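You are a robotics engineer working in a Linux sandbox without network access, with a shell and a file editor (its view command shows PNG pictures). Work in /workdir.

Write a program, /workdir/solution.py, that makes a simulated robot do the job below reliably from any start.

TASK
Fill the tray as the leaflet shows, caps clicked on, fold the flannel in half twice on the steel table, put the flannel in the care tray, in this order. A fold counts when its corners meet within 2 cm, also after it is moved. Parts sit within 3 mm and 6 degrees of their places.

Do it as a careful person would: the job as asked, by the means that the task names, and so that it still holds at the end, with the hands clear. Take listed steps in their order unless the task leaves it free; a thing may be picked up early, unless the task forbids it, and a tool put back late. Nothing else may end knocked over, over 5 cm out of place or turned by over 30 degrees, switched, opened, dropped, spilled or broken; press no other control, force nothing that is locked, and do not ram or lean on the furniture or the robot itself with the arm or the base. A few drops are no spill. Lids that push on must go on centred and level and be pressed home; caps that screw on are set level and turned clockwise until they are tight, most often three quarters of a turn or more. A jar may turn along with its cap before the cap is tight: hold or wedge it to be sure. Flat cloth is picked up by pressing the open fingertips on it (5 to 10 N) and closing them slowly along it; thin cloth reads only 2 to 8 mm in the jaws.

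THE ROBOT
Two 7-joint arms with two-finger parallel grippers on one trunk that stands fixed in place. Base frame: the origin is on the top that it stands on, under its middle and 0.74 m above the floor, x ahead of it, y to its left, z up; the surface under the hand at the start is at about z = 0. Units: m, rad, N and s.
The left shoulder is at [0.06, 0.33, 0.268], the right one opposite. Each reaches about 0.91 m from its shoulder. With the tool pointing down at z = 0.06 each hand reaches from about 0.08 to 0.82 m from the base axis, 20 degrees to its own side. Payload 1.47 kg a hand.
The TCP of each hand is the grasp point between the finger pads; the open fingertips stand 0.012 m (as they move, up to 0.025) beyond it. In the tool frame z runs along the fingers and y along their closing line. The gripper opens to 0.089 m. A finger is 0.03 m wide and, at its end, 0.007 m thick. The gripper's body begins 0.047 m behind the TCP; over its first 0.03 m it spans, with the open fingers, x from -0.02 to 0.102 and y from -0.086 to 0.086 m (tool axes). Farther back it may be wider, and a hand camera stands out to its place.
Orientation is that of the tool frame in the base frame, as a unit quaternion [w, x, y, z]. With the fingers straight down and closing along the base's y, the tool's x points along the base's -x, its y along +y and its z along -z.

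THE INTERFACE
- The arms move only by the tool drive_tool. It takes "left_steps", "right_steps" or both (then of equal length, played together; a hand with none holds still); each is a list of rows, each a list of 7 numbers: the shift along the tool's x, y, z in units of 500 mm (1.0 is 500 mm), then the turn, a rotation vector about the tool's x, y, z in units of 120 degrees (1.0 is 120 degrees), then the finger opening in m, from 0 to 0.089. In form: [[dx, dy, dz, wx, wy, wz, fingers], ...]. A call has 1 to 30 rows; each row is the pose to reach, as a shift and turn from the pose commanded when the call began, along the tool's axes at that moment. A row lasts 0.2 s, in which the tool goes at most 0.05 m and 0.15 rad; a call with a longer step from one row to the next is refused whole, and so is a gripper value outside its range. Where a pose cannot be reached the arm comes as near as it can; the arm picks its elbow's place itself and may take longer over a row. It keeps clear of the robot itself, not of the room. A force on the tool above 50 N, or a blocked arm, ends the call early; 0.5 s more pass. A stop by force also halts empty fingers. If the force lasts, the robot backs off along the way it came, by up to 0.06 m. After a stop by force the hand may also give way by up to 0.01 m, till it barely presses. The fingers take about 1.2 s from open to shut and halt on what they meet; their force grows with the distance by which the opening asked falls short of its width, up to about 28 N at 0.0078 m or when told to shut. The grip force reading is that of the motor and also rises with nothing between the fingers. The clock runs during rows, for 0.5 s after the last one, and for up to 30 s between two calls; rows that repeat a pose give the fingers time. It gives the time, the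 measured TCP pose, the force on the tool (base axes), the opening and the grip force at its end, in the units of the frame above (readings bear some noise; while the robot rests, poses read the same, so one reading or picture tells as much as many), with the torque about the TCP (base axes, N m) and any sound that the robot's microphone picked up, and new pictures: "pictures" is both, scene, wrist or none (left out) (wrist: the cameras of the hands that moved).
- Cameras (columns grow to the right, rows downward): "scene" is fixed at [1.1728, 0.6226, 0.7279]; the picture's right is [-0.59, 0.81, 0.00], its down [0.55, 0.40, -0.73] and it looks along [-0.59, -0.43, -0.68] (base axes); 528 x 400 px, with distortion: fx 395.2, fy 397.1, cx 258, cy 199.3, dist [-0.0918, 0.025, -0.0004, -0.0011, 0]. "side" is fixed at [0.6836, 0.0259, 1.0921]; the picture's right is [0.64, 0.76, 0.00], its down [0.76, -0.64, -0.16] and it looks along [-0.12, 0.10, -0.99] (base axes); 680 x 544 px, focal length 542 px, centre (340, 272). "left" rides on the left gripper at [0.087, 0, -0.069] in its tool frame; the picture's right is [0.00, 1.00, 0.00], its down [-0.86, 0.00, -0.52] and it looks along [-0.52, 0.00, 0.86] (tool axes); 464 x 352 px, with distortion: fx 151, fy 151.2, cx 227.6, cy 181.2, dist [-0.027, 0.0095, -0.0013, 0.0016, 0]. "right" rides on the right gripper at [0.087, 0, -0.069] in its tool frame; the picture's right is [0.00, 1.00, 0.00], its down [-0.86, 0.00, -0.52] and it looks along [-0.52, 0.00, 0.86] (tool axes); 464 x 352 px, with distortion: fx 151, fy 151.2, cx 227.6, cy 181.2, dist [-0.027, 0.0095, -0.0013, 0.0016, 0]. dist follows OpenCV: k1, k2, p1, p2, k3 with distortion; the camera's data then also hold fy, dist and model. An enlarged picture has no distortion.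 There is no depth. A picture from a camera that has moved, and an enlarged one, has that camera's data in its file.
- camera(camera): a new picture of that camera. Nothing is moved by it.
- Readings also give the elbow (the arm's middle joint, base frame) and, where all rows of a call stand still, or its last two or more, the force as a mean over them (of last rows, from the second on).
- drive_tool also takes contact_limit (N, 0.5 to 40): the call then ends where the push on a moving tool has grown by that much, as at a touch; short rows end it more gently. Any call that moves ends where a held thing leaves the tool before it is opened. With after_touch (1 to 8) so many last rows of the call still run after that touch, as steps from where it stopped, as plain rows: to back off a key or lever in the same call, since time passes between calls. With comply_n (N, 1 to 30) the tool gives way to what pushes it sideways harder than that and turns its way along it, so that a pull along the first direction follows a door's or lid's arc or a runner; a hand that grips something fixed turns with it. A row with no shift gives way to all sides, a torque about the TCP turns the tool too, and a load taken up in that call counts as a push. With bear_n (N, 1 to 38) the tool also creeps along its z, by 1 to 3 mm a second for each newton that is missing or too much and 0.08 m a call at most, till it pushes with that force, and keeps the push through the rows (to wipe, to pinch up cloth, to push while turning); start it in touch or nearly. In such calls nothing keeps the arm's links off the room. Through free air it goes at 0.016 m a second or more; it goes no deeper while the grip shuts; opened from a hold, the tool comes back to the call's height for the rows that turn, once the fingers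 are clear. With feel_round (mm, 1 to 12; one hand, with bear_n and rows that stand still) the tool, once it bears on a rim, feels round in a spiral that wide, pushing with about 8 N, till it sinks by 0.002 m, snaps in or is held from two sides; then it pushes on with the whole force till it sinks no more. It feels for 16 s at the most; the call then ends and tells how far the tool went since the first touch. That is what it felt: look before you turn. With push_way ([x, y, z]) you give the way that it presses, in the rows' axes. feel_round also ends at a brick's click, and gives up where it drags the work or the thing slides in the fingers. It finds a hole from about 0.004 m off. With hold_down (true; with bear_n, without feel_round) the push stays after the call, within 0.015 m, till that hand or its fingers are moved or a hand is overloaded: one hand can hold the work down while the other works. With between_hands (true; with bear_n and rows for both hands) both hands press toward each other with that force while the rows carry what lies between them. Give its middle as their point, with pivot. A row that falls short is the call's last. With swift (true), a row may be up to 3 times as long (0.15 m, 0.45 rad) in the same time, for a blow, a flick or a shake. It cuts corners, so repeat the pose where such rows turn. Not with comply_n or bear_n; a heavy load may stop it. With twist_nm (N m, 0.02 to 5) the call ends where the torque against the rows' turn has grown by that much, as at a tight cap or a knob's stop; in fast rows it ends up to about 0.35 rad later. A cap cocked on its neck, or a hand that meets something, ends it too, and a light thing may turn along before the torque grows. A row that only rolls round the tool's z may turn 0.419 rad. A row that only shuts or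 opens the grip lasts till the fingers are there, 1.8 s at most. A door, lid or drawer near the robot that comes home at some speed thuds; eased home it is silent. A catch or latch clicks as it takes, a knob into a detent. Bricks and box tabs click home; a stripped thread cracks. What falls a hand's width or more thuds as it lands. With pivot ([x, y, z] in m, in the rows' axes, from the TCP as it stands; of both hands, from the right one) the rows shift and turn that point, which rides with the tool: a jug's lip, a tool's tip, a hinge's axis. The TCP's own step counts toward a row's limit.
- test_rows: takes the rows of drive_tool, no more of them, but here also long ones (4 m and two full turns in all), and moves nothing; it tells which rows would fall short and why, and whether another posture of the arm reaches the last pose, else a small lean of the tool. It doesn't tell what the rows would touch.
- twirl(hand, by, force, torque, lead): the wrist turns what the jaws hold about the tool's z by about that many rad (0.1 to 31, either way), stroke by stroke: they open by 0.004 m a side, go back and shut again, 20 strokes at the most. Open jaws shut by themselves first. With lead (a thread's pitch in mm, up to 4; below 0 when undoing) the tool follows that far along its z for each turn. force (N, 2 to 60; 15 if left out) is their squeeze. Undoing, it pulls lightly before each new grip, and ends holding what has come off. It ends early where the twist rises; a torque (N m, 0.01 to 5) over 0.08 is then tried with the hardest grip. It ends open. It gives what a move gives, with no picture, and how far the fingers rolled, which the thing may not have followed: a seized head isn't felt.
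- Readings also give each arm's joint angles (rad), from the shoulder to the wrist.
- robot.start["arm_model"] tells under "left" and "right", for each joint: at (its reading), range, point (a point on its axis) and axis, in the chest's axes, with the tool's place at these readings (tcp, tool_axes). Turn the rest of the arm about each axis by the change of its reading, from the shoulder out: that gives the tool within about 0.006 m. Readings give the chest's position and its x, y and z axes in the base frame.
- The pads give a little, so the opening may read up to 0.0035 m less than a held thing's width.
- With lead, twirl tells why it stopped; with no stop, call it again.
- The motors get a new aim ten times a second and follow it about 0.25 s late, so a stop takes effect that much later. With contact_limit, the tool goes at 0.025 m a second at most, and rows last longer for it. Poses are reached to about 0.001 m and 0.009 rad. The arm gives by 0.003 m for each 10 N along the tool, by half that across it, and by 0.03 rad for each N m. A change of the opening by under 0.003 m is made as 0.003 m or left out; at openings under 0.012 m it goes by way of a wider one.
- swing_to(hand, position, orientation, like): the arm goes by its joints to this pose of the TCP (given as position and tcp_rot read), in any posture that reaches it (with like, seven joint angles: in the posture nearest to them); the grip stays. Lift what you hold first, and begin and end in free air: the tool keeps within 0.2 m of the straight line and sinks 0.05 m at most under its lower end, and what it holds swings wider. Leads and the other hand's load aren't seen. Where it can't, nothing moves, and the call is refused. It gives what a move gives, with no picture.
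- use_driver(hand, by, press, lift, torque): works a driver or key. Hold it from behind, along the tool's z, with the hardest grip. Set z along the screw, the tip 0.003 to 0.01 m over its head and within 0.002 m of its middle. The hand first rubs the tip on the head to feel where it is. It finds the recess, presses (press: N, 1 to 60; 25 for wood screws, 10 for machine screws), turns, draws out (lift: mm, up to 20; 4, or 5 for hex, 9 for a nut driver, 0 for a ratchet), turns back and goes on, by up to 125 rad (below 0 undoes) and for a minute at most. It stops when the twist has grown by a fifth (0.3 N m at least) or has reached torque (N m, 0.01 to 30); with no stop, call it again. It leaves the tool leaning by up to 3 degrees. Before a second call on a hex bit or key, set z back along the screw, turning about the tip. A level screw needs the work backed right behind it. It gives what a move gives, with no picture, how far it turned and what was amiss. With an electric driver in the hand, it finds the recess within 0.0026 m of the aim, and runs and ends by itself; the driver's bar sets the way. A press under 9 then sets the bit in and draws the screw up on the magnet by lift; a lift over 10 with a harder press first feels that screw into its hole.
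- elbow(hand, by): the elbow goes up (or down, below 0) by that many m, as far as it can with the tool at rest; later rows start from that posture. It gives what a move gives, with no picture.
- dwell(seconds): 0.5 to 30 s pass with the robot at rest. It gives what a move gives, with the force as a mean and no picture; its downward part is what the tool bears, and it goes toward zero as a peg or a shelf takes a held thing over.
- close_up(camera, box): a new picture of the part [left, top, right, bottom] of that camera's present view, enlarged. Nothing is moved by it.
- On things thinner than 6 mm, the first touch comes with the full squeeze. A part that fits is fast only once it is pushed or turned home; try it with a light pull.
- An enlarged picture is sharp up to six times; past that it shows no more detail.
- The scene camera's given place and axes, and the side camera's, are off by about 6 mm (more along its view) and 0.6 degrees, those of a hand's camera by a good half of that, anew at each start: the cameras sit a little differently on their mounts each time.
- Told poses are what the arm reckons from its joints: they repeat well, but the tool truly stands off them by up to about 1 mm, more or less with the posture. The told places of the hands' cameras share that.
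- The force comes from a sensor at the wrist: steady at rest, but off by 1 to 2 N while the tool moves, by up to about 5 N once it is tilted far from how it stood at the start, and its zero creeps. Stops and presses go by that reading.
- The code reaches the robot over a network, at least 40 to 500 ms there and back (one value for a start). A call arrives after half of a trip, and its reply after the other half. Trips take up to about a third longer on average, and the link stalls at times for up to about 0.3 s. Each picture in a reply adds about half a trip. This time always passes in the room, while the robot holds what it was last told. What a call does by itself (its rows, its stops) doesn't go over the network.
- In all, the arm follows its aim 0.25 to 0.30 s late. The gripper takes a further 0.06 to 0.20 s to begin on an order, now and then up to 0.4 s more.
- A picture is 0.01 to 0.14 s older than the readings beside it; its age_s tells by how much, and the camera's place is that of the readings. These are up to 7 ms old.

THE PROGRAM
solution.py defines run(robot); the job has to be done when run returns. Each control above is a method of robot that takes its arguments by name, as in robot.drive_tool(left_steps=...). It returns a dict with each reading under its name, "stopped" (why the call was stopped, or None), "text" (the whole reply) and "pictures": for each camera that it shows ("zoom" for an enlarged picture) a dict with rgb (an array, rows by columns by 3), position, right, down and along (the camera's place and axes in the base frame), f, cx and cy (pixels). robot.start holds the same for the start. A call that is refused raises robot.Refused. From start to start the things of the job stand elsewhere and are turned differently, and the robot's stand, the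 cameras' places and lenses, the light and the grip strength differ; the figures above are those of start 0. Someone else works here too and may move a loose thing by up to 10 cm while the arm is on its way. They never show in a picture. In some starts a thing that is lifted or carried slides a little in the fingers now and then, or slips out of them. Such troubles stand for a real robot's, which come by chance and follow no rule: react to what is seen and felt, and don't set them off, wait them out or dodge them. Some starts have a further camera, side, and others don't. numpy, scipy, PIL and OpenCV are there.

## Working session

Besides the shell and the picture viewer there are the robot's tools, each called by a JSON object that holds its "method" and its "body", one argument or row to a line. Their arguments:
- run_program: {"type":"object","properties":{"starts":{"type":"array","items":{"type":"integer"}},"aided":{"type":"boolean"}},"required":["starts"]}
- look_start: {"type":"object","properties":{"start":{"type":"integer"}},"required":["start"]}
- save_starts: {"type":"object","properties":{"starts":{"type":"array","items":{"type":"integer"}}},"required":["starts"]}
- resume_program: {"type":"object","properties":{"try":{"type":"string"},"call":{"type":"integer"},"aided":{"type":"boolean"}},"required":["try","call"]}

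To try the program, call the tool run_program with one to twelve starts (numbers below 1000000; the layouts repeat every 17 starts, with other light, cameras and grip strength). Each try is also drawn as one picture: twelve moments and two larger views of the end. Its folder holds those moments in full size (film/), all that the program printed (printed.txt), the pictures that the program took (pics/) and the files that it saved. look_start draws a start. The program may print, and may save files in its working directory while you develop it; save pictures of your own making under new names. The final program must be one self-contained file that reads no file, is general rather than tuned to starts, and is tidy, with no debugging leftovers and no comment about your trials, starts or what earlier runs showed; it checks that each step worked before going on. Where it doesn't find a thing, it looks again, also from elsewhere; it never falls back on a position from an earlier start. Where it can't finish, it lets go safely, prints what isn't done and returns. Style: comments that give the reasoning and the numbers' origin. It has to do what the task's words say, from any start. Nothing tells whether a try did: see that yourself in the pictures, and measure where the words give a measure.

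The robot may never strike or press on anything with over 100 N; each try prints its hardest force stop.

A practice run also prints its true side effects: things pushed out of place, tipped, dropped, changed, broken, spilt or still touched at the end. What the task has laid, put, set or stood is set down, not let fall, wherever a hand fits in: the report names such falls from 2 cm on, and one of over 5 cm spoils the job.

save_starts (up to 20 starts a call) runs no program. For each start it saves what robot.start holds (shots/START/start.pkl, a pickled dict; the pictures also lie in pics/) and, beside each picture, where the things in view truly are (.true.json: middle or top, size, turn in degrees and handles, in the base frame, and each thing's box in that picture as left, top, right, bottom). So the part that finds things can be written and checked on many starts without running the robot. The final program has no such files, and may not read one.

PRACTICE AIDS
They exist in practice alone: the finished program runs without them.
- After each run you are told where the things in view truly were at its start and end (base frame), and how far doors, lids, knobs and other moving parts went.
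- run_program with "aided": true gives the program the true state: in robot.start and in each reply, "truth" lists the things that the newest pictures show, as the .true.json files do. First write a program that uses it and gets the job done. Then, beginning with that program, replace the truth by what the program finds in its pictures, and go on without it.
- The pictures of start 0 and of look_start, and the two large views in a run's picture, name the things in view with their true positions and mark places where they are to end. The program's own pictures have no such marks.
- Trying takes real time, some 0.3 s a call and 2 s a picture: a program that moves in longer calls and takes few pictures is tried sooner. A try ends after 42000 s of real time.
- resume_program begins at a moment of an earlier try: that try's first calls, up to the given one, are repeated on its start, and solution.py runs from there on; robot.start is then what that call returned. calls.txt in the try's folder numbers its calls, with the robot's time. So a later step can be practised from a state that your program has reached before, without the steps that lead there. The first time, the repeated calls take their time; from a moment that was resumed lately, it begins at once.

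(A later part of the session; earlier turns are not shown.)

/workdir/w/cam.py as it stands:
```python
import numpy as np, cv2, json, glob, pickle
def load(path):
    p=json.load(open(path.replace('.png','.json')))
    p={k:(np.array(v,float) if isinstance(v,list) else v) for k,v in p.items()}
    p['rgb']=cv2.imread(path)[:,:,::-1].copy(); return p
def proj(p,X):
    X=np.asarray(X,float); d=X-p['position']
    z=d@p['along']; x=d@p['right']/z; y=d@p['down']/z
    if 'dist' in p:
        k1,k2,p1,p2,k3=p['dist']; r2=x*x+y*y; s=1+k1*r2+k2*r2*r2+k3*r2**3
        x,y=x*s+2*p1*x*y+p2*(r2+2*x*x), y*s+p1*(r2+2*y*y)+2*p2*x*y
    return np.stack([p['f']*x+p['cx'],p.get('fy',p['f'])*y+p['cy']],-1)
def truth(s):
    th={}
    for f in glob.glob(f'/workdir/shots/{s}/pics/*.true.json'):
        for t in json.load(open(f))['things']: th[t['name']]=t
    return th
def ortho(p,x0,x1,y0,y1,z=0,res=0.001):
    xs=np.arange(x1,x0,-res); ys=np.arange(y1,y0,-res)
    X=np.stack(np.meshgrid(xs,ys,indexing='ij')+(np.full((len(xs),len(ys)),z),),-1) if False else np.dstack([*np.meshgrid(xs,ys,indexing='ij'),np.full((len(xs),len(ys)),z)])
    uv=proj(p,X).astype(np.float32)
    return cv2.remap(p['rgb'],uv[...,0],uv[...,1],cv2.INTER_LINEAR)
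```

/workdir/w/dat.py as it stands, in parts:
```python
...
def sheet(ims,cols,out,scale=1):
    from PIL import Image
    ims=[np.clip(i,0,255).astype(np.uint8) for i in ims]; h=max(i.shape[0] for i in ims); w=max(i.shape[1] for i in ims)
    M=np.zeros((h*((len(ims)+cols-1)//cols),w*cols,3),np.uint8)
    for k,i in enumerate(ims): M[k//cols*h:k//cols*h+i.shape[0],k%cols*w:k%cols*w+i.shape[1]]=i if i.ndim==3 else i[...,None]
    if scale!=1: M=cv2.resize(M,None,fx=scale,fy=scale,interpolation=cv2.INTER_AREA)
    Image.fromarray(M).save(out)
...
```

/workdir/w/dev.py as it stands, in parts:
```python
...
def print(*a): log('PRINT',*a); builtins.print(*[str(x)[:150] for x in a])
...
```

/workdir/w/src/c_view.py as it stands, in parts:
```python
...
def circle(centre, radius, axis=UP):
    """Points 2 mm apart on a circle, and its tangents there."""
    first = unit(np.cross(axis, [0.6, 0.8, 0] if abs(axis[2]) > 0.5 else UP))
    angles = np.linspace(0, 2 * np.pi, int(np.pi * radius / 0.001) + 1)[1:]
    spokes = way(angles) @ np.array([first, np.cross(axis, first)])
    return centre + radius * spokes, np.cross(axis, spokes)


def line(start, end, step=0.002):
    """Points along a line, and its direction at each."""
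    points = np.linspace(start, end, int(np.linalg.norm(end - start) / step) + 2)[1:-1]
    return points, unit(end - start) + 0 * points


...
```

```bash
cd /workdir; cat w/src/g_shape.py w/src/h_flannel.py w/src/z_run.py
```

```text
# ---------------------------------------------------------------- the flannel's shape

SIDE = 0.3  # of the spread flannel's outline, as measured
STRIDE = 0.002
# By the number of folds: the outline's length and width, the least and most that a side may be over that,
# and how blunt a corner may be.  Corners that miss each other by 2 cm make a side 1 cm longer.
NEAT = {0: ((SIDE, SIDE), -0.012, 0.015, 0.009),
        1: ((SIDE, 0.148), -0.012, 0.016, 0.012),
        2: ((0.148, 0.148), -0.012, 0.02, 0.016)}


class Shape:
    """The flannel's outline on a level plane, as points that run round it to the left."""

    def __init__(self, view, image, xy, z):
        steps = span(0.3, 0.001)
        cells = at_height(xy + grid(steps, steps).reshape(len(steps), -1, 2), z)
        shown = view.shows(cells)
        patch = largest_patch((view.sample(image, cells) > 0.5) & shown, 3)
        if patch.sum() < 1000:
            raise Trouble("the flannel is not to be seen")
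        self.whole = not (maximum_filter(patch, 7) & ~shown).any()
        contour = cv2.findContours(patch.astype(np.uint8), cv2.RETR_EXTERNAL, cv2.CHAIN_APPROX_NONE)[0][0]
        self.area = cv2.contourArea(contour) * 1e-6
        points = gaussian_filter(cells[contour[:, 0, 1], contour[:, 0, 0], :2], (1.5, 0), mode="wrap")
        lengths = np.cumsum(np.linalg.norm(points - np.roll(points, 1, 0), axis=1))
        self.points = np.transpose([np.interp(np.arange(0, lengths[-1], STRIDE), lengths, values, period=lengths[-1])
                                    for values in points.T])
        self.middle = (self.points.min(0) + self.points.max(0)) / 2

    def chords(self, reach):
        """From each point, the ways to the points this far back and ahead along the outline."""
        return [unit(np.roll(self.points, side * round(reach / STRIDE), 0) - self.points) for side in (1, -1)]

    def bend(self, reach):
        """How far the outline turns left at each point, taken over this reach."""
        back, ahead = self.chords(reach)
        return nearest_turn(heading(ahead.T) - heading(-back.T), 0)

    def inward(self, index):
        """The way that halves the corner at a point."""
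        back, ahead = self.chords(0.03)
        return heading(across(ahead[index] - back[index]))

    @cached_property
    def tips(self):
        """By its point's number, how much each tip looks like a true corner (1) and not like a fold's end."""
        bends = [self.bend(reach) for reach in (0.012, 0.025, 0.05)]
        likeness = np.mean([np.minimum(bend / rad(full), 1) for bend, full in zip(bends, (70, 80, 90))], 0)
        peaks = (bends[1] == maximum_filter(bends[1], 25, mode="wrap")) & (bends[1] > rad(35))
        return {index: likeness[index] for index in np.flatnonzero(peaks)}

    def run(self, first, second):
        """The numbers of the points from one to another."""
        return np.arange(first, first + (second - first) % len(self.points)) % len(self.points)

    def edge_likeness(self, first, second):
        """The outline from one corner to the next is as long as the flannel's side and has no notch: 0 at best."""
        run = self.run(first, second)
        notch = max(0, -self.bend(0.025)[run].min() - rad(15))
        return -abs(len(run) * STRIDE - SIDE) / 0.3 - 0.2 * notch

    def corners(self, yaw):
        """Where its four sides meet, round to the left from the hind right corner as seen along this heading."""
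        turn = nearest_turn(rad(cv2.minAreaRect(self.points.astype(np.float32))[2]), yaw, np.pi / 2)
        ends = np.argmax(self.points @ Frame(np.zeros(2), turn).to_base(SQUARE).T, 0)
        lines = []
        for first, second in zip(ends, np.roll(ends, -1)):
            side = self.points[np.append(self.run(first, second), [second] * 2)]
            dx, dy, x, y = cv2.fitLine(side.astype(np.float32), cv2.DIST_L1, 0, 1e-4, 1e-3).ravel()
            lines.append([-dy, dx, dy * x - dx * y])
        meets = np.cross(np.roll(lines, 1, 0), lines)
        return meets[:, :2] / np.where(meets[:, 2:] == 0, 1e-9, meets[:, 2:])

    def sides(self, yaw):
        corners = self.corners(yaw)
        return np.linalg.norm(np.roll(corners, -1, 0) - corners, axis=1)

    def is_folded(self, folds, yaw):
        """Whether it is the rectangle that so many neat folds make, the first of them along this heading."""
        size, least, most, blunt = NEAT[folds]
        excess = self.sides(yaw) - np.tile(size, 2)
        # A dog-ear shows as an outline that falls short of a corner.
        return least < excess.min() and excess.max() < most and cdist(self.corners(yaw), self.points).min(1).max() < blunt


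# ---------------------------------------------------------------- the flannel

SITE_Y = 0.19  # from the table's edge to the middle of the spread flannel, which is short of the mast
HOVER_Z = 0.14
HANG_Z = 0.37  # here the flannel hangs free by two corners
SPAN = 0.115  # half the hands' distance at which its edge is still slack
# Spreading: (way beyond the site, height).  The hem lands first and the rest is drawn out after it.
DRAW = ((0.2, HANG_Z), (0.17, 0.32), (-0.07, 0.08), (-0.135, 0.04))
# Folding: (share of the way, height).  The arc is low, so that the lower half is not lifted or dragged.
ARC = ((0.08, 0.07), (0.42, 0.135), (0.58, 0.135), (0.9, 0.07), (1.0, 0.042))


def level(xy, z, yaw, opening=0.0):
    """A pose with the fingers straight down."""
    return np.array([*xy, z, yaw, 0, 0, opening])


@dataclass
class Pinch:
    """Where a hand takes the cloth.  While it shuts, it moves on so that the finger on the pinned side stays put."""
    xy: np.ndarray
    yaw: float
    opening: float
    pinned: np.ndarray = field(default_factory=lambda: np.zeros(2))

    def place(self, opening):
        return self.xy + self.pinned * (self.opening - opening) / 2

    def pose(self, z):
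        return level(self.xy, z, self.yaw, self.opening)


class Folder:
    """Spreads the flannel out, folds it twice and lays it in the tray."""

    def __init__(self, arms, eyes, scene, pilot, scout):
        self.arms, self.eyes, self.scene, self.pilot, self.scout = arms, eyes, scene, pilot, scout
        self.xy = None  # where the flannel is expected
        self.tried = []  # pairs of tips that did not lead to a spread flannel

    def fold_and_stow(self):
        """Look, and take the step that fits; whatever is not a neat fold of our own is spread out anew."""
        steps = (self.first_fold, self.second_fold, self.stow)
        folds = 0
        for turn in range(20):
            try:
                shape = self.look(folds)
                folds = next((n for n in range(folds, -1, -1) if shape.is_folded(n, self.scene.table.yaw)), None)
                if folds is None or not steps[folds](shape):
                    folds = 0
                    self.spread(shape)
                elif folds == 2:
                    return
                else:
                    folds += 1
            except Trouble as trouble:
                print(f"Setback with the flannel: {trouble}")
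                self.let_go(HANDS)
        raise Trouble("the flannel could not be folded")

    def outline(self, xy, z, reach, over):
        """The flannel as the left camera sees it from over a place."""
        pose = self.scout.station(xy, over, rad(15))
        self.pilot.travel("left", np.r_[pose[:6], WIDE], over=HOVER_Z)
        view = self.eyes.close(at_height(xy, z), reach)
        return Shape(view, view.cloth(self.scene.tray_tone), xy, z)

    def look(self, folds):
        """The whole flannel from above, with the right hand out of the way."""
        self.arms.move({hand: [[KEEP, KEEP, max(self.arms.position(hand)[2], HOVER_Z), *[KEEP] * 4]] for hand in HANDS})
        self.pilot.travel("right", ASIDE["right"])
        for _ in range(4):
            if self.xy is None:
                self.scene.find_cloth(self.scout.find_tray())
                if not self.scene.cloth.n:
                    continue
                self.xy = (self.scene.cloth.mins + self.scene.cloth.maxes) / 2
            xy, self.xy = self.xy, None
            shape = self.outline(xy, 0.004 + 0.005 * folds, 0.25, 0.31)
            self.xy = shape.middle
            if shape.whole or np.linalg.norm(shape.middle - xy) < 0.015:
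                return shape
        raise Trouble("it is not to be seen whole")

    def is_clear(self, paths):
        """Whether the hands reach these poses and touch neither each other nor any thing on the way."""
        for poses in zip(*paths.values()):
            poses = dict(zip(paths, poses))
            for hand, pose in poses.items():
                axes = tool_axes(*pose[3:6])
                if (abs(pose[3] - azimuth(hand, pose)) > WRIST_TURN or not reachable(hand, pose[:3], axes)
                        or self.scene.room(pose[:3] + hand_points(pose[6]) @ axes.T, self.scene.others(), False) < 0):
                    return False
            if self.pilot.apart({**ASIDE, **poses}) < 0:
                return False
        return True

    def take(self, pinches, paths, force):
        """Go to the cloth, press the open fingertips on it and shut them slowly; paths are what is to follow."""
        arms = self.arms
        for hand in HANDS:
            if hand in pinches:
                self.pilot.travel(hand, pinches[hand].pose(HOVER_Z), HOVER_Z, [pinches[hand].pose(0.03), *paths[hand]])
            elif hand == "left":
                self.pilot.travel(hand, ASIDE[hand], HOVER_Z)
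        arms.move({hand: [pinch.pose(0.085)] for hand, pinch in pinches.items()})
        arms.move({hand: [pinch.pose(0.034)] for hand, pinch in pinches.items()}, step=0.005, contact_limit=5)
        arms.move({hand: [pinch.pose(KEEP)] * 5 for hand, pinch in pinches.items()}, bear_n=force)
        # Shut faster than 4 mm a row, the fingertips slide over the cloth.
        arms.move({hand: [level(pinch.place(opening), KEEP, KEEP, opening)
                          for opening in np.r_[np.arange(pinch.opening, 0, -0.004)[1:], 0, 0]]
                   for hand, pinch in pinches.items()}, bear_n=force)

    def holds(self, hands):
        """Pinched cloth reads 2 mm and more."""
        return all(self.arms.width(hand) > 0.001 for hand in hands)

    def let_go(self, hands, opening=0.05):
        self.arms.fingers(hands, opening)
        self.arms.move({hand: [[KEEP, KEEP, max(self.arms.position(hand)[2], 0.09), *[KEEP] * 4]] for hand in hands}, 0.025)

    # ---- spreading

    def site(self):
        """Where to spread it: 2.5 cm short of the tray, and no farther out than the right hand reaches well."""
        table = self.scene.table
        nearest = table.to_own(self.scene.tray.to_base(SQUARE * TRAY_HALF))[:, 0].min()
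        return Frame(table.to_base([min(nearest - SIDE / 2 - 0.025, 0.24), SITE_Y]), table.yaw)

    def hanging(self, hand, span, beyond, z):
        """The pose in which a hand holds its corner of the edge that is laid nearest to the table's edge."""
        site, side = self.site(), 1 if hand == "left" else -1
        return level(site.to_base([side * span, beyond]), z, site.yaw - rad(90 + 45 * side))

    def plan_lift(self, tips):
        """Pinches for these tips (place and inward heading, by hand) and paths that hang the flannel up, or None."""
        ends = {hand: self.hanging(hand, SPAN * (len(tips) - 1), 0.15, HANG_Z) for hand in tips}
        middle = np.mean([xy for xy, _ in tips.values()], 0)
        turn = 0.0
        if len(tips) == 2:
            # Turned farther than this, the arms would cross.
            turn = nearest_turn(self.scene.table.yaw - heading(tips["left"][0] - tips["right"][0]), rad(-45))
            if not rad(-140) < turn < rad(50):
                return None
        # Shut along the line that halves a corner, the fingers get the very corner.
        for skew, inset in ((0, 0.015), (20, 0.015), (-20, 0.015), (40, 0.015), (-40, 0.015), (0, 0.035)):
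            pinches, paths = {}, {}
            for hand, (xy, inward) in tips.items():
                side, end = 1 if hand == "left" else -1, ends[hand]
                yaw = nearest_turn(inward + side * rad(90 + skew), end[3] - turn, np.pi * len(tips))
                pinches[hand] = pinch = Pinch(xy + inset * way(inward), yaw, 0.06)
                # The hands go round each other, not past each other.
                spoke, goal = pinch.xy - middle, np.mean([pose[:2] for pose in ends.values()], 0)
                paths[hand] = [level(middle + share * (goal - middle) + way(heading(spoke) + share * turn)
                                     * np.interp(share, [0, 0.6], [np.linalg.norm(spoke), SPAN * (len(tips) - 1)]),
                                     z, yaw + share * (end[3] - yaw))
                               for share, z in ((0, 0.2), (0.25, 0.29), (0.5, 0.34), (0.75, HANG_Z))] + [end]
            if self.is_clear({hand: [pinches[hand].pose(0.03), *paths[hand]] for hand in tips}):
                return pinches, paths
        return None

    def choose_tips(self, shape):
        """The tips that are likeliest the two ends of one edge; now and then one tip, which shakes up what lies double."""
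        options = [(likeness - 1.5, {hand: index}) for index, likeness in shape.tips.items() for hand in HANDS]
        for right in shape.tips:
            for left in shape.tips:
                places = shape.points[[right, left]]
                if np.linalg.norm(places[1] - places[0]) > 0.16:
                    options.append((shape.tips[right] + shape.tips[left] + shape.edge_likeness(right, left),
                                    {"right": right, "left": left}))

        def merit(option):
            places = shape.points[list(option[1].values())]
            return option[0] - sum(len(old) == len(places) and np.abs(old - places).max() < 0.04 for old in self.tried)

        for _, choice in sorted(options, key=merit, reverse=True):
            tips = {hand: (shape.points[index], shape.inward(index)) for hand, index in choice.items()}
            if self.plan_lift(tips):
                self.tried.append(shape.points[list(choice.values())])
                return tips
        raise Trouble("there is no room to take it")

    def from_above(self, xy, inward):
        """A tip as seen from straight above, where its unknown height does not shift it."""
        shape = self.outline(xy, 0.004, 0.11, 0.17)
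        near = [(likeness - np.linalg.norm(shape.points[index] - xy) / 0.05, index) for index, likeness in shape.tips.items()]
        merit, index = best(near + [(0, None)])
        return (shape.points[index], shape.inward(index)) if merit > 0 else (xy, inward)

    def spread(self, shape):
        """Hang it up by two corners, and draw it out over the table."""
        arms = self.arms
        tips = self.choose_tips(shape)
        pinches, paths = self.plan_lift({hand: self.from_above(*tip) for hand, tip in tips.items()}) or self.plan_lift(tips)
        self.take(pinches, {hand: path + [self.hanging(hand, SPAN, *DRAW[-1])] for hand, path in paths.items()}, 7)
        arms.move({hand: [np.r_[path[0][:2], 0.09, path[0][3:]]] for hand, path in paths.items()}, 0.03)
        if not self.holds(tips):
            arms.move({hand: [level(pinch.xy, 0.045, KEEP)] for hand, pinch in pinches.items()}, 0.03)
            raise Trouble("the fingers did not get it")
        arms.move(paths, 0.035)
        span = 0.0
        if len(tips) == 2:
            arms.move({hand: [self.hanging(hand, SPAN + 0.02, 0.15, HANG_Z)] for hand in tips}, 0.005, contact_limit=2)
            span = np.linalg.norm(arms.position("left") - arms.position("right")) / 2 - 0.003
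        arms.move({hand: [self.hanging(hand, span, *point) for point in DRAW] for hand in tips}, 0.035)
        self.let_go(tips)
        self.xy = self.site().xy
        # If it has not opened, the same edge would only bring the same again.
        self.tried.append(self.site().to_base(SQUARE[:2] * SIDE / 2))

    # ---- folding

    def fold(self, pinches, goals, rise, force):
        """Carry what the pinches take over to the goals; tells whether there was room for that."""
        arms = self.arms
        paths = {hand: [level(pinch.place(0) + share * (goals[hand] - pinch.place(0)), z + rise * (share > 0.6), pinch.yaw)
                        for share, z in ARC] for hand, pinch in pinches.items()}
        if not self.is_clear({hand: [pinches[hand].pose(0.03), *path] for hand, path in paths.items()}):
            return False
        self.take(pinches, paths, force)
        for first, last in ((0, 1), (1, 3), (3, 5)):
            arms.move({hand: path[first:last] for hand, path in paths.items()}, 0.025)
            if last < 5 and not self.holds(pinches):
                arms.move({hand: [*path[last - 1::-1], level(pinches[hand].xy, 0.04, KEEP)] for hand, path in paths.items()}, 0.025)
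                raise Trouble("it has slipped from the fingers")
        self.let_go(pinches, pinches["right"].opening)
        self.xy = np.mean(list(goals.values()), 0)
        return True

    def first_fold(self, shape):
        """Each hand takes a corner at the table's edge to the corner behind it."""
        corners = shape.corners(self.scene.table.yaw)
        pinches, goals = {}, {}
        for hand, order in (("left", [1, 2, 0, 3]), ("right", [0, 3, 1, 2])):
            start, end, other_start, other_end = corners[order]
            ahead, inward = unit(end - start), unit(other_start - start)
            xy = start + 0.023 * inward + 0.022 * ahead
            pinches[hand] = Pinch(xy, nearest_turn(heading(inward), azimuth(hand, xy)), 0.05, ahead)
            # What the fingers have gathered unrolls when they open.
            goals[hand] = end + 0.021 * unit(other_end - end) - 0.051 * ahead
        return self.fold(pinches, goals, 0.0, 7)

    def second_fold(self, shape):
        """The right hand takes both layers at the middle of its end to the other end."""
        corners = shape.corners(self.scene.table.yaw)
        start, end = (corners[near] + 0.07 * unit(corners[other] - corners[near]) for near, other in ((3, 0), (2, 1)))
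        ahead = unit(end - start)
        pinch = Pinch(start + 0.025 * ahead, heading(-across(ahead)), 0.06, ahead)
        return self.fold({"right": pinch}, {"right": end - 0.055 * ahead}, 0.01, 9)

    # ---- into the tray

    def plan_stow(self, shape):
        """A pinch at the open edge near the four corners, and the path that draws the flannel into the bay."""
        corners, tray = shape.corners(self.scene.table.yaw), self.scene.tray
        for side in (3, 1):
            along = unit(corners[side] - corners[2])
            inward = across(along) * (1 if side == 3 else -1)
            xy = corners[2] + STOW["along"] * along + STOW["inset"] * inward
            for flip in (0, np.pi):
                yaw = nearest_turn(heading(along) + flip, azimuth("left", xy))
                pinch = Pinch(xy, yaw, STOW["opening"], inward * STOW["pin"])
                for draw in rad(np.array([90, 0, 180])):
                    drawn = tray.yaw + draw
                    middle = tray.to_base([0, BAY_Y + 0.005])
                    # The hand's place when the flannel lies in the middle of the bay.
                    turned = Frame(middle, drawn - heading(-inward))
                    end = turned.to_base(pinch.place(0) - corners.mean(0))
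                    final = nearest_turn(yaw + turned.yaw, azimuth("left", end))
                    path = [level(pinch.place(0) + 0.03 * inward, 0.09, yaw), level(pinch.place(0) + 0.06 * inward, 0.3, yaw)]
                    path += [level(end - back * way(drawn), z, final) for back, z in STOW["path"]]
                    if self.is_clear({"left": [pinch.pose(0.03), *path, np.r_[path[-1][:6], 0.05]]}):
                        return pinch, path
        raise Trouble("there is no room to lay it in the tray")

    def stow(self, shape):
        arms, scene = self.arms, self.scene
        self.pilot.travel("left", self.scout.station(scene.tray.xy, 0.24))
        if not self.scout.follow_tray(self.eyes.close(at_height(scene.tray.xy, DECK_Z), 0.18)):
            self.scout.find_tray()
        pinch, path = self.plan_stow(shape)
        self.take({"left": pinch}, {"left": path}, STOW["force"])
        arms.move({"left": path[:1]}, 0.025)
        if not self.holds(["left"]):
            arms.move({"left": [level(pinch.xy, 0.05, KEEP)]}, 0.025)
            raise Trouble("the fingers did not get it")
        arms.move({"left": path[1:]}, 0.025)
        self.let_go(["left"])
        self.xy = scene.tray.to_base([0, BAY_Y])
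        self.look(2)
        return True


STOW = dict(along=0.055, inset=0.025, opening=0.06, pin=1, force=12,
            path=((0.09, 0.3), (0.11, 0.19), (0.09, 0.15), (0.01, 0.075), (0.0, 0.055)))


# ---------------------------------------------------------------- the job


def run(robot):
    arms, scene = Arms(robot), Scene()
    eyes, pilot = Eyes(arms), Pilot(arms, scene)
    scout = Scout(arms, eyes, scene, pilot)
    filler, folder = (worker(arms, eyes, scene, pilot, scout) for worker in (Filler, Folder))
    try:
        arms.move({"left": [[KEEP, KEEP, SURVEY_Z + 0.02, KEEP, KEEP, KEEP, WIDE]],
                   "right": [[KEEP, KEEP, ASIDE["right"][2], KEEP, KEEP, KEEP, KEEP]]})
        arms.move({"right": [ASIDE["right"]]})
        scout.take_stock()
        filler.fill()
        folder.fold_and_stow()
    except (Trouble, robot.Refused) as trouble:
        print(f"Stopped: {trouble}")
```

```bash
cd /workdir; cat w/src/c_view.py w/src/d_tscene.py w/src/e_pilot.py
```

```text
# ---------------------------------------------------------------- pictures


class View:
    """A hand camera's picture with its geometry.

    tool is the TCP, the tool's axes and the opening when it was taken; mount is the
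    shift and the turn (tool axes) by which the camera truly sits off its told place.
    """

    def __init__(self, picture, tool, mount):
        self.picture, self.tool = picture, tool
        self.rgb = np.asarray(picture["rgb"], np.float32)
        self.size = np.array(self.rgb.shape[1::-1])
        self.focal = np.array([picture["f"], picture.get("fy", picture["f"])])
        self.centre = np.array([picture["cx"], picture["cy"]])
        self.gradients = {}
        self.set_mount(mount)

    def set_mount(self, mount):
        axes = self.tool[1]
        turn = Rotation.from_rotvec(axes @ mount[3:]).as_matrix()
        self.eye = self.picture["position"] + axes @ mount[:3]
        self.frame = turn @ np.array([self.picture[name] for name in ("right", "down", "along")]).T

    def project(self, points):
        seen = (points - self.eye) @ self.frame
        flat = seen[..., :2] / np.maximum(seen[..., 2:], 1e-3)
        if self.picture.get("dist") is not None:
            k1, k2, p1, p2, _ = self.picture["dist"]
            square = np.sum(flat ** 2, -1, keepdims=True)
            flat = flat * (1 + k1 * square + k2 * square ** 2 + 2 * (flat @ [p2, p1])[..., None]) + square * [p2, p1]
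        return flat * self.focal + self.centre

    def pixel(self, point):
        """The size of one pixel at this point."""
        return max((point - self.eye) @ self.frame[:, 2], 0.03) / self.focal[0]

    def sample(self, image, points):
        """The image's values where these points show, and zero outside it."""
        where = self.project(points).astype(np.float32)
        rows = where.reshape(-1, where.shape[-2], 2)
        parts = [cv2.remap(image, rows[i:i + 30000], None, cv2.INTER_LINEAR) for i in range(0, len(rows), 30000)]
        return np.concatenate(parts).reshape(where.shape[:-1] + image.shape[2:])

    def shows(self, points):
        """Which points are in the picture and not behind the gripper."""
        where = self.project(points)
        position, axes, opening = self.tool
        eye, rays = (self.eye - position) @ axes, (points - self.eye) @ axes
        # The gripper's body cuts off the view 65 degrees from the fingers' way.
        free = np.all((where > 2) & (where < self.size - 3), -1) & (rays[..., 2] > -0.47 * rays[..., 0])
        for side in (-0.016, 0.0, 0.016):
            share = (side - eye[0]) / np.minimum(rays[..., 0], -1e-6)
            out = np.abs(eye[1] + share * rays[..., 1]) - opening / 2
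            back = tip_length(opening) + 0.002 - eye[2] - share * rays[..., 2]
            free &= (share > 1) | (back < 0) | (out < -0.0015) | (out > 0.012 + 0.7 * back)
        return free

    @cached_property
    def hsv(self):
        return cv2.split(cv2.cvtColor(cv2.GaussianBlur(self.rgb, (0, 0), 0.7) / 255, cv2.COLOR_RGB2HSV))

    @cached_property
    def colours(self):
        """For each colour, how well each pixel fits it, from 0 to 1."""
        hue, saturation, value = self.hsv
        lit = np.clip((value - 0.05) / 0.05, 0, 1)
        maps = {}
        for name, (middle, half, least) in HUES.items():
            off = np.abs((hue - middle + 180) % 360 - 180)
            maps[name] = np.clip((half - off) / 4 + 0.5, 0, 1) * np.clip((saturation / least - 1) * 3 + 0.5, 0, 1) * lit
        # Warm light tints white, and the steel is a darker white.
        maps["white"] = np.clip((0.4 - saturation) / 0.1, 0, 1) * value
        return maps

    @cached_property
    def tones(self):
        """Two mixes of the colours' logarithms: how teal a pixel is, and how much greener than blue."""
        red, green, blue = cv2.split(np.log(cv2.GaussianBlur(self.rgb, (0, 0), 0.7) + 8))
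        # This one is the same all over the steel, in warm light and in cool shade.
        teal = green - 0.65 * red - 0.35 * blue
        return teal - np.median(np.append(teal[np.abs(teal) < 0.12], 0)), green - blue

    def cloth(self, tray_tone):
        """How well each pixel fits the flannel, from 0 to 1."""
        # The flannel is 0.45 teal and its sheen 0.12.  The tray is 0.22 teal, but 0.21 greener than the flannel.
        teal, greener = self.tones[0], self.tones[1] - tray_tone
        return np.clip(teal / 0.2, 0, 1) * (greener < np.interp(teal, [0.27, 0.4], [-0.11, 0])) * (greener > -0.5)

    def edges(self, blur):
        """The colour gradient's outer product (xx, xy, yy); roots even out light and shade."""
        if blur not in self.gradients:
            soft = cv2.GaussianBlur(np.sqrt(self.rgb / 255), (0, 0), blur)
            dx, dy = (cv2.Sobel(soft, cv2.CV_32F, *order, scale=blur / 3.2) for order in ((1, 0), (0, 1)))
            self.gradients[blur] = np.dstack([(a * b).sum(2) for a, b in ((dx, dx), (dx, dy), (dy, dy))])
        return self.gradients[blur]

    def match(self, outline, moves=0.0, leeway=0.0):
        """How well each point of an outline (points, tangents), so moved, lies on an edge: 0 to 1."""
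        points, tangents = outline
        x, y = unit(self.project(points + 1e-3 * tangents) - self.project(points)).astype(np.float32).T
        # The outlines themselves are true to about 0.5 mm.
        edges = self.edges(max(1, round(0.7 * max(leeway, 0.0005) / self.pixel(points.mean(0)))))
        xx, xy, yy = np.moveaxis(self.sample(edges, points + moves), -1, 0)
        along = np.maximum(x * x * xx + 2 * x * y * xy + y * y * yy, 0)
        over = np.sqrt(np.maximum(xx + yy - along, 0))
        # An edge of 0.15 counts half, so one bright edge cannot outweigh many faint ones.
        return np.maximum(over - np.sqrt(along), 0) / (over + 0.15)


def circle(centre, radius, axis=UP):
    """Points 2 mm apart on a circle, and its tangents there."""
    first = unit(np.cross(axis, [0.6, 0.8, 0] if abs(axis[2]) > 0.5 else UP))
    angles = np.linspace(0, 2 * np.pi, int(np.pi * radius / 0.001) + 1)[1:]
    spokes = way(angles) @ np.array([first, np.cross(axis, first)])
    return centre + radius * spokes, np.cross(axis, spokes)


def line(start, end, step=0.002):
    """Points along a line, and its direction at each."""
    points = np.linspace(start, end, int(np.linalg.norm(end - start) / step) + 2)[1:-1]
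    return points, unit(end - start) + 0 * points


def polygon(corners, step):
    return joined([line(a, b, step) for a, b in zip(corners, np.roll(corners, -1, 0))])


def joined(outlines):
    return tuple(np.concatenate(arrays) for arrays in zip(*outlines))


def hidden(points, eye, screens):
    """Which points have one of the screens (things that can tell what they hold) before them."""
    rays = points[:, None] + unit(eye - points)[:, None] * np.geomspace(0.001, 0.12, 30)[:, None]
    return np.any([np.zeros(len(points), bool), *(screen.holds(rays).any(1) for screen in screens)], 0)


def sight(view, outline, screens=()):
    """A view with the part of an outline that it shows."""
    seen = view.shows(outline[0])
    seen[seen] = ~hidden(outline[0][seen], view.eye, screens)
    return view, (outline[0][seen], outline[1][seen])


def fit(sights, reach, shifts=FLAT, turns=(), pivot=0.0, lever=1.0, finest=0.0):
    """Lay outlines on the edges in their views, from coarse to fine.

    They move together along the shifts and round the turns (axes through the pivot), by
    about reach; a turn counts as the way it makes at the lever.  Gives the shift, the
    turn as a rotation vector, and the match of every point.
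    """
    sights = [(view, outline) for view, outline in sights if len(outline[0])]
    if not sights:
        return np.zeros(3), np.zeros(3), np.zeros(1)
    fields = [np.array([shift + 0 * points for shift in shifts]
                       + [np.cross(axis, points - pivot) / lever for axis in turns]) for _, (points, _) in sights]
    pixel = min(view.pixel(points.mean(0)) for view, (points, _) in sights)
    best = np.zeros(len(shifts) + len(turns))
    step = max(reach / {2: 12, 3: 6}.get(len(best), 2), min(pixel, reach / 2), finest)
    while True:
        trials = best + grid(*[span(reach, step)] * len(best))
        matches = np.hstack([view.match(outline, np.tensordot(trials, field, 1), step)
                             for (view, outline), field in zip(sights, fields)])
        index = matches.sum(1).argmax()
        best = trials[index]
        if step <= max(0.3 * pixel, finest):
            turn = best[len(shifts):] @ np.reshape(turns, (-1, 3)) / lever
            return best[:len(shifts)] @ np.array(shifts), turn, matches[index]
        reach, step = step, step / 2


class Eyes:
    """The left hand's camera."""

    def __init__(self, arms):
        self.arms = arms
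        self.mount = np.zeros(6)

    def view(self, picture):
        arms = self.arms
        return View(picture, (arms.position("left"), arms.axes("left"), arms.width("left")), self.mount)

    def whole(self):
        return self.view(self.arms.call("camera", camera="left")["pictures"]["left"])

    def enlarged(self, box):
        box = np.round(box).astype(int).tolist()
        return self.view(self.arms.call("close_up", camera="left", box=box)["pictures"]["zoom"])

    def expected(self):
        """The geometry of a picture taken now, without taking one."""
        position, axes = self.arms.position("left"), self.arms.axes("left")
        right, down, along = CAMERA_AXES @ axes.T
        return self.view(dict(self.arms.robot.start["pictures"]["left"], position=position + axes @ CAMERA_AT,
                              right=right, down=down, along=along))

    def close(self, points, margin):
        """An enlarged picture that holds these points, with a margin round them."""
        view, points = self.expected(), np.atleast_2d(points)
        where = view.project(np.concatenate([points + margin * side for side in np.r_[view.frame.T, -view.frame.T]]))
        low, high = np.clip(where.min(0), 0, view.size), np.clip(where.max(0), 0, view.size)
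        # More than six times shows no more detail.
        half = np.clip(np.max((high - low) / view.size), 1 / 6, 1) * view.size / 2
        middle = np.clip((low + high) / 2, half, view.size - half)
        return self.enlarged(np.r_[middle - half, middle + half])


# ---------------------------------------------------------------- finding the things

CELL = 0.004
AREA = np.stack(np.meshgrid(np.arange(-0.1, 1.1, CELL), np.arange(-0.45, 0.9, CELL), indexing="ij"), -1)


def overhead(views, image, points):
    """For each point, the mean of an image (a function of the view) over the views that show it."""
    shown = np.array([view.shows(points) for view in views])
    values = np.array([view.sample(image(view), points) for view in views])
    return (values * shown).sum(0) / np.maximum(shown.sum(0), 1)


def contrast(view, image, more, less, limit):
    """By how much the image is higher at some points than at their partners, counted up to a limit."""
    rise = np.clip(view.sample(image, more) - view.sample(image, less), -limit, limit)
    return np.mean(rise * view.shows(more) * view.shows(less), -1)


class Scene:
    """What is known of the things on the table."""

    def __init__(self):
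        self.table = self.tray = self.leaflet = self.cloth = None
        self.tray_tone = None  # the tray's colour in this light, which sets it off from the flannel
        self.loose = {}  # by name, the parts that were found and are still to be placed
        self.placed = []  # the parts in the tray

    def seat(self, part):
        """The part as it is to stand in the tray."""
        shoulder = SIZES[part.colour][3] if part.kind == "cap" else 0
        return replace(part, base=self.tray.socket(part.colour, SEAT_Z + shoulder), axis=UP)

    def others(self, *parts):
        everything = [*self.loose.values(), *map(self.seat, self.placed)]
        return [other for other in everything if str(other) not in map(str, parts)]

    def off_cloth(self, points):
        return self.cloth.query(points[..., :2], distance_upper_bound=0.1)[0] - CELL

    def room(self, points, others, mind_cloth=True):
        """The least gap between these points and the things; level tops may come four times as close."""
        gaps = [4 * points[:, 2], self.tray.distance(points), self.leaflet.distance(points) - 0.02]
        gaps += [other.distance(points) for other in others]
        if mind_cloth:
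            gaps.append(np.maximum(self.off_cloth(points), points[:, 2] - 0.06))
        return np.min(gaps)

    def ground(self, xy):
        """The height of what a thing would lie on here."""
        low, high = self.tray.distance(np.array([[*xy, 0.0], [*xy, 0.02]]))
        return DECK_Z if high < 0 else FLOOR_Z if low < 0 else 0.0

    def find_table(self, views):
        """The table's free edge, about 45 degrees to the robot's right; the floor is yellower than the steel."""
        options = []
        warmths = [np.log((view.rgb[..., 0] + 3) / (view.rgb[..., 2] + 3)) for view in views]
        for yaw in rad(45) + span(rad(15), rad(0.5)):
            edges = np.outer(span(0.2, 0.002) - 0.4, across(way(yaw)))
            inner, outer = (Frame(np.zeros(2), yaw).to_base(grid(np.arange(0, 0.9, 0.01), [side], [0]))
                            + at_height(edges, 0)[:, None] for side in (0.006, -0.006))
            scores = sum(contrast(view, warmth, outer, inner, 0.2) for view, warmth in zip(views, warmths))
            options.append((scores.max(), Frame(edges[scores.argmax()], yaw)))
        self.table = best(options)[1]

    def find_leaflet(self, views):
        """The leaflet is brighter than what lies round it, all along its outline."""
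        places = grid(np.arange(0.1, 0.7, 0.015), np.arange(0.1, 0.8, 0.015), [0])
        options = []
        for yaw in self.table.yaw + span(rad(45), rad(3)):
            points, tangents = Leaflet(np.zeros(2), yaw).outline(0.04)
            inward = np.cross(np.cross(tangents[0], tangents[-1]), -tangents)
            inner, outer = (points + places[:, None] + depth * inward for depth in (0.011, -0.014))
            scores = sum(contrast(view, np.log(view.hsv[2] + 0.02), inner, outer, 0.4) for view in views)
            options.append((scores.max(), Leaflet(places[scores.argmax(), :2], yaw)))
        board = best(options)[1]
        match, self.leaflet = board.fitted([sight(view, board.outline(0.01)) for view in views], 0.02, 0.2)
        return match > 0.3

    def find_tray(self, views):
        """The tray is a green square with no green round it; its outline tells which way it faces."""
        green = overhead(views, lambda view: view.colours["green"], at_height(AREA, DECK_Z / 2)).astype(np.float32)
        cells = grid(span(0.22, CELL), span(0.22, CELL))
        options = []
        for yaw in rad(np.arange(0, 90, 3)):
            out = np.abs(Frame(np.zeros(2), yaw).to_own(cells)).max(1).reshape(int(len(cells) ** 0.5), -1)
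            scores = cv2.filter2D(green, -1, np.select([out < 0.128, out < 0.155], [1.0, -1.5]))
            options.append((scores.max(), Tray(AREA.reshape(-1, 2)[scores.argmax()], yaw)))
        square = best(options)[1]
        trays = [replace(square, yaw=square.yaw + rad(turn)) for turn in (0, 90, 180, 270)]
        match, tray = best(tray.fitted([sight(view, tray.outline()) for view in views], 0.03, 0.15) for tray in trays)
        if match > 0.27:
            self.tray = tray
        return match > 0.27

    def find_cloth(self, views):
        if self.tray_tone is None:
            floor = self.tray.to_base(grid(span(0.08, 0.01), span(0.08, 0.01), [FLOOR_Z]))
            self.tray_tone = np.median(overhead(views, lambda view: view.tones[1], floor))
        teal = largest_patch(overhead(views, lambda view: view.cloth(self.tray_tone), at_height(AREA, 0.02)) > 0.4, 5)
        self.cloth = cKDTree(AREA[teal])

    def spots(self, part, views):
        """The likeliest places for a part: blobs of its colour on the table, clear of the leaflet."""
        colour = overhead(views, lambda view: view.colours[part.colour], at_height(AREA, min(part.height / 2, 0.02)))
        blobs = gaussian_filter(colour, 0.008 / CELL) - gaussian_filter(colour, 0.025 / CELL)
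        x, y = np.moveaxis(self.leaflet.to_own(AREA), -1, 0)
        free = ((np.abs(x) > Leaflet.HALF) | (y < 0)) & (np.abs(self.table.to_own(AREA)[..., 1] - 0.36) < 0.36)
        free &= np.abs(np.linalg.norm(AREA - SHOULDER["left"][:2], axis=-1) - 0.55) < 0.37
        peaks = free & (blobs == maximum_filter(blobs, 5)) & (blobs > 0.01)
        return AREA[peaks][np.argsort(-blobs[peaks])[:16 if part.colour == "white" else 5]]

    def guesses(self, part, views, axes):
        """(sureness, part) for each way that it might stand or lie at its likely places."""
        options = []
        for xy in self.spots(part, views):
            # Only what has fallen can be in the tray without having been placed.
            if len(axes) == 1 and self.ground(xy):
                continue
            for axis in axes:
                middle = at_height(xy, self.ground(xy) + (part.height / 2 if axis[2] else part.radius))
                guess = replace(part, axis=axis, base=middle - part.height / 2 * axis)
                match, guess = guess.fitted(views, 0.018, finest=0.002)
                # A few outline points match by chance, so 40 misses are counted in.
                sureness = match.sum() / (len(match) + 40)
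                options.append((sureness * min(1.0, guess.tint(views) / 0.45) if sureness > 0.1 else 0.0, guess))
        return options

    def assign(self, options, least, shunned):
        """Take the surest guesses first, for the parts not yet found, where nothing else is."""
        for sureness, guess in sorted(options, key=lambda option: -option[0]):
            taken = self.others() + [wrong for wrong in shunned if str(wrong) == str(guess)]
            if sureness > least and str(guess) not in self.loose and not any(map(guess.overlaps, taken)):
                self.loose[str(guess)] = guess

# ---------------------------------------------------------------- getting about

TRAVEL_Z = 0.145  # the fingertips clear the tallest capped bottle by 2 cm
SWING_Z = 0.21  # a change of posture may dip the tool by 5 cm
# Where each hand is out of the other's way, and the right one out of the pictures.
ASIDE = {"left": np.array([0.58, 0.32, 0.33, rad(-30), 0, 0, WIDE]), "right": np.array([0.25, -0.42, 0.3, rad(60), 0, 0, 0.06])}
TWISTS = (-0.8, -0.4, 0.0, 0.4, 0.8)
# Balls (x, y, z, radius) that fill out the mast between the arms, and a hand in its tool frame.
MAST = np.r_[[[0, 0, 0.03, 0.05], [0, 0, 0.07, 0.045]], np.linspace([-0.01, 0, 0.11, 0.025], [-0.13, 0, 0.6, 0.025], 15)]
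HAND_BALLS = np.concatenate([grid([0], [-0.04, 0.04], [0], [0.025]), grid([0], [-0.05, 0, 0.05], [-0.07, -0.12], [0.038]),
                             grid([0.075], [0], [-0.075], [0.035]), grid([0], [0], [-0.17, -0.22], [0.048])])


class Pilot:
    """Takes a hand from place to place over the things, and minds its elbow.

    The upper arm's twist creeps with every trip of the hand.  Left alone, the
    elbow would end up in the leaflet or down on the table.
    """

    def __init__(self, arms, scene):
        self.arms, self.scene = arms, scene

    def strain(self, hand, course):
        """How awkward a run of joint angles is: 0 is easy, 1 is worth a change of posture."""
        course = np.array(course)
        strain = 4 * max(0, np.abs(course[:, 2]).max() - 0.9) + 4 * max(0, np.abs(course[:, 6]).max() - 2.85)
        strain += 4 * max(0, np.abs(course[:, 4]).max() - 1.3)
        gap = 0.03
        for joints in course[::2]:
            _, _, points, axes = self.arms.links(hand, joints)
            upper = np.outer([0, 0.2, 0.4, 0.7, 1], points[2] - SHOULDER[hand]) + SHOULDER[hand]
            # The links are 0.047 in radius; the first third of the upper arm runs 0.062 aside.
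            body = np.concatenate([upper, upper[:3] - 0.062 * axes[1], np.linspace(points[3], points[4], 4)])
            gap = min(gap, body[:, 2].min() - 0.16)
            if self.scene.leaflet:
                gap = min(gap, self.scene.leaflet.distance(body).min() - 0.047)
        return strain + (0.03 - gap) / 0.005

    def ease(self, hand, path):
        """Take the posture, here in free air, in which the path ahead is easiest."""
        arms = self.arms
        now = self.strain(hand, arms.foresee(hand, arms.joints(hand), path))
        if now < 1:
            return
        postures = [arms.twisted(hand, arms.pose(hand), twist) for twist in TWISTS]
        strains = [self.strain(hand, arms.foresee(hand, joints, path)) + 0.2 * abs(joints[2]) for joints in postures]
        for index in np.argsort(strains):
            if strains[index] > now - 0.6:
                return
            if arms.position(hand)[2] < SWING_Z - 0.01:
                arms.to(hand, z=SWING_Z)
            if arms.swing(hand, arms.twisted(hand, arms.pose(hand), TWISTS[index])):
                return

    def balls(self, hand, pose):
        """Middles and radii of balls that fill out the hand, the wrist and the forearm at a pose."""
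        _, _, points, _ = self.arms.links(hand, self.arms.twisted(hand, pose, 0.0))
        middles = np.concatenate([pose[:3] + HAND_BALLS[:, :3] @ tool_axes(*pose[3:6]).T,
                                  np.linspace(points[3], points[4], 6), points[5:]])
        return np.c_[middles, np.r_[HAND_BALLS[:, 3], [0.05] * 8]]

    def apart(self, poses):
        """The least gap between the two arms, and from them to the mast, at a pose for each hand."""
        left, right = (self.balls(hand, np.array(poses[hand])) for hand in HANDS)
        return min((cdist(some[:, :3], others[:, :3]) - some[:, 3:] - others[:, 3]).min()
                   for some, others in ((left, right), (left, MAST), (right, MAST)))

    def route(self, hand, pose, over):
        """Up to a height, across and down to the pose."""
        start, goal = self.arms.pose(hand), np.array(pose, float)
        start[2] = max(start[2], over, goal[2])
        goal[2] = max(over, goal[2])
        path = [start]
        # Turned round with a steep pitch, the wrist would go through straight.
        if max(abs(start[4]), abs(goal[4])) > rad(35):
            path += [np.r_[start[:4], 0, start[5:]], np.r_[goal[:4], 0, goal[5:]]]
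        # Close by its shoulder the arm would fold up, so the way bends round that.
        middle = (start[:2] + goal[:2]) / 2 - SHOULDER[hand][:2]
        if np.linalg.norm(middle) < 0.22:
            path.insert(len(path) // 2 + 1, np.r_[SHOULDER[hand][:2] + 0.25 * unit(middle), (start + goal)[2:4] / 2, 0, 0, KEEP])
        return path + [goal, pose]

    def travel(self, hand, pose, over=TRAVEL_Z, then=(), step=0.045):
        """Go to a pose over the things; then is the path that is meant to follow."""
        self.ease(hand, self.route(hand, pose, over) + list(then))
        self.arms.move({hand: self.route(hand, pose, over)}, step)
```

```bash
cd /workdir; cat w/dry.py w/dryx.py w/mkkeys.py w/build.py; ls w shots
```

```text
import sys,os; sys.path.insert(0,'/workdir/w'); os.chdir('/tmp/dry')
import dat
g={'__name__':'__main__'}; exec(compile(open('/workdir/solution.py').read(),'sol','exec'),g); dat.lib=lambda *a:g
import fake
r=fake.Fake(int(sys.argv[1]),0,0); r.start.pop('truth',None); g['SHOTS']=False; fake.cloth(r,len(sys.argv)>2); g['run'](r)
import sys,os,json,pickle; sys.path.insert(0,'/workdir/w'); os.makedirs('/tmp/dry',exist_ok=True); os.chdir('/tmp/dry')
import dat,numpy as np
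g={'__name__':'__main__'}; exec(compile(open('/workdir/solution.py').read(),'sol','exec'),g); dat.lib=lambda *a:g
import fake
from cam import truth
k=int(sys.argv[1]); r=fake.Fake(k,0,0); r.start['truth']=list(truth(k).values()); g['SHOTS']=False; fake.CLOTH.append(1)
def after(name,own,box):
    own=np.array(own)
    f=g[name] if name in g else getattr(g['Folder'],name)
    def h(s,*a,**kw):
        o=f(s,*a,**kw); S=s.site(); m=np.array([-1,-1]) if name!='spread' and g['ST'].get('back') else 1; own2=own*m if np.ndim(m)==0 else np.roll(own*m,2,0); g['TRUTH']['flannel'].update(own_corners=S.to_base(g['at_height'](own2*.148,0)).tolist(),lies_open=1); r.heap=S.to_base(g['at_height'](np.where(g['SQUARE']>0,.15,box)*m,0)); return o
    g.__setitem__(name,h) if name in g else setattr(g['Folder'],name,h)
after('spread',g['SQUARE'],[-.15,-.15]); after('xfold1',[[-1,1],[1,1],[1,1],[-1,1]],[-.15,0]); after('xfold2',[[1,1]]*4,[0,0])
g['run'](r); print(r.now['t'])
import pickle,sys
D={int(s):pickle.load(open(f'/workdir/shots/{s}/start.pkl','rb')) for s in sys.argv[1:]}
open('/workdir/w/xk.py','w').write('XK='+str({s:float(d['pictures']['scene']['f']+1e3*d['left_position'][0]) for s,d in D.items()})+'\n')
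import sys,glob
src=''.join(open(f).read() for f in sorted(glob.glob('/workdir/w/src/*.py')))
for d in sys.argv[1:]: src+='\n\n'+open(f'/workdir/w/{d}.py').read()
open('/workdir/solution.py','w').write(src); compile(src,'s','exec'); print(len(src.splitlines()),'lines')
shots:
0
1
10
11
12
13
14
15
16
2
3
342
347
352
355
359
364
369
372
376
381
386
389
4
403
420
437
454
471
488
5
505
522
539
6
7
8
9

w:
arm.py
b6.sh
build.py
cam.py
cl0.py
cl1.py
col.py
d11.py
dat.py
dev.py
dry.py
dryx.py
e1.py
e2.py
e3.py
e4.py
e5.py
e6.py
fake.py
fk.sh
fl.sh
h1.py
h2.py
h3.py
keys.py
lg.sh
lib0.py
m1.png
m2.png
mkkeys.py
mont.py
post.py
post2.py
ring.py
src
sub.py
t1.py
t10.py
t2.py
t3.py
t4.py
t5.py
t6.py
t7.py
t8.py
t9.py
v1.py
vs.py
x0.py
x1.py
x2.py
xk.py
```

```bash
cd /workdir/w; cat cam.py; python3 - <<'E'
import numpy as np, matplotlib
print(matplotlib.__version__)
E
python3 - <<'E'
import numpy as np, cv2
from cam import truth
ims=[]
for k in range(17):
    T=truth(k); y=np.radians(T['steel table']['yaw']); U=np.array([np.cos(y),np.sin(y)]); V=np.array([-U[1],U[0]]); o=V*(np.array(T['steel table']['top'][:2])@V-.375)
    own=lambda p:np.array([(np.array(p[:2])-o)@U,(np.array(p[:2])-o)@V])
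    im=np.full((400,600,3),255,np.uint8); P=lambda q:(int((q[0]+.3)*440),int(380-q[1]*440))
    cv2.line(im,P([-.3,0]),P([1.1,0]),(0,0,0),1)
    for g in np.arange(0,1.01,.1): cv2.line(im,P([g,0]),P([g,.7]),(225,225,225),1)
    for g in np.arange(.1,.71,.1): cv2.line(im,P([0,g]),P([1,g]),(225,225,225),1)
    t=T['care tray']; a=np.radians(t['yaw'])-y; R=np.array([[np.cos(a),-np.sin(a)],[np.sin(a),np.cos(a)]]); c=own(t['centre'])
    S=np.array([[-1,-1],[1,-1],[1,1],[-1,1]])
    cv2.polylines(im,[np.array([P(c+R@(s*[.125,.1375])) for s in S])],1,(0,140,0),2); cv2.line(im,P(c+R@[-.1,-.109]),P(c+R@[.1,-.109]),(0,0,255),8)
    L=T['leaflet']; b=np.radians(L['yaw'])-y; R2=np.array([[np.cos(b),-np.sin(b)],[np.sin(b),np.cos(b)]]); cv2.polylines(im,[np.array([P(own(L['centre'])+R2@(s*[.21,.0965])) for s in S])],1,(200,0,200),1)
    for p in([.06,.33],[.06,-.33],[0,0]): cv2.circle(im,P(own(p)),int(.06*440),(0,0,0),2)
    cv2.polylines(im,[np.array([P(own(q)) for q in T['flannel']['own_corners']])],1,(180,180,0),2)
    for n,t2 in T.items():
        if 'centre' in t2 and n not in('care tray','leaflet','flannel'): cv2.circle(im,P(own(t2['centre'])),6,(255,100,0),1)
    cv2.putText(im,str(k),(5,30),0,1,(0,0,0),2); ims.append(im)
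    print(k,'yaw',T['steel table']['yaw'],'tray',c.round(3),round(np.degrees(a)),'mast',own([0,0]).round(3),'R',own([.06,-.33]).round(3),'L',own([.06,.33]).round(3))
from dat import sheet
sheet(ims,4,'/tmp/a.png',.7)
E
```

```text
import numpy as np, cv2, json, glob, pickle
def load(path):
    p=json.load(open(path.replace('.png','.json')))
    p={k:(np.array(v,float) if isinstance(v,list) else v) for k,v in p.items()}
    p['rgb']=cv2.imread(path)[:,:,::-1].copy(); return p
def proj(p,X):
    X=np.asarray(X,float); d=X-p['position']
    z=d@p['along']; x=d@p['right']/z; y=d@p['down']/z
    if 'dist' in p:
        k1,k2,p1,p2,k3=p['dist']; r2=x*x+y*y; s=1+k1*r2+k2*r2*r2+k3*r2**3
        x,y=x*s+2*p1*x*y+p2*(r2+2*x*x), y*s+p1*(r2+2*y*y)+2*p2*x*y
    return np.stack([p['f']*x+p['cx'],p.get('fy',p['f'])*y+p['cy']],-1)
def truth(s):
    th={}
    for f in glob.glob(f'/workdir/shots/{s}/pics/*.true.json'):
        for t in json.load(open(f))['things']: th[t['name']]=t
    return th
def ortho(p,x0,x1,y0,y1,z=0,res=0.001):
    xs=np.arange(x1,x0,-res); ys=np.arange(y1,y0,-res)
    X=np.stack(np.meshgrid(xs,ys,indexing='ij')+(np.full((len(xs),len(ys)),z),),-1) if False else np.dstack([*np.meshgrid(xs,ys,indexing='ij'),np.full((len(xs),len(ys)),z)])
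    uv=proj(p,X).astype(np.float32)
    return cv2.remap(p['rgb'],uv[...,0],uv[...,1],cv2.INTER_LINEAR)
0 yaw 45.0 tray [0.6   0.277] 0 mast [0.   0.43] R [-0.191  0.154] L [0.276 0.621]
1 yaw 45.0 tray [0.587 0.286] -187 mast [0.   0.43] R [-0.191  0.154] L [0.276 0.621]
2 yaw 45.0 tray [0.492 0.266] 99 mast [0.   0.43] R [-0.191  0.154] L [0.276 0.621]
3 yaw 45.0 tray [0.6   0.277] 0 mast [0.   0.43] R [-0.191  0.154] L [0.276 0.621]
4 yaw 45.0 tray [0.55  0.278] 0 mast [-0.    0.48] R [-0.191  0.205] L [0.276 0.671]Traceback (most recent call last):
  File "<stdin>", line 1, in <module>
ModuleNotFoundError: No module named 'matplotlib'
Traceback (most recent call last):
  File "<stdin>", line 11, in <module>
KeyError: 'care tray'
```

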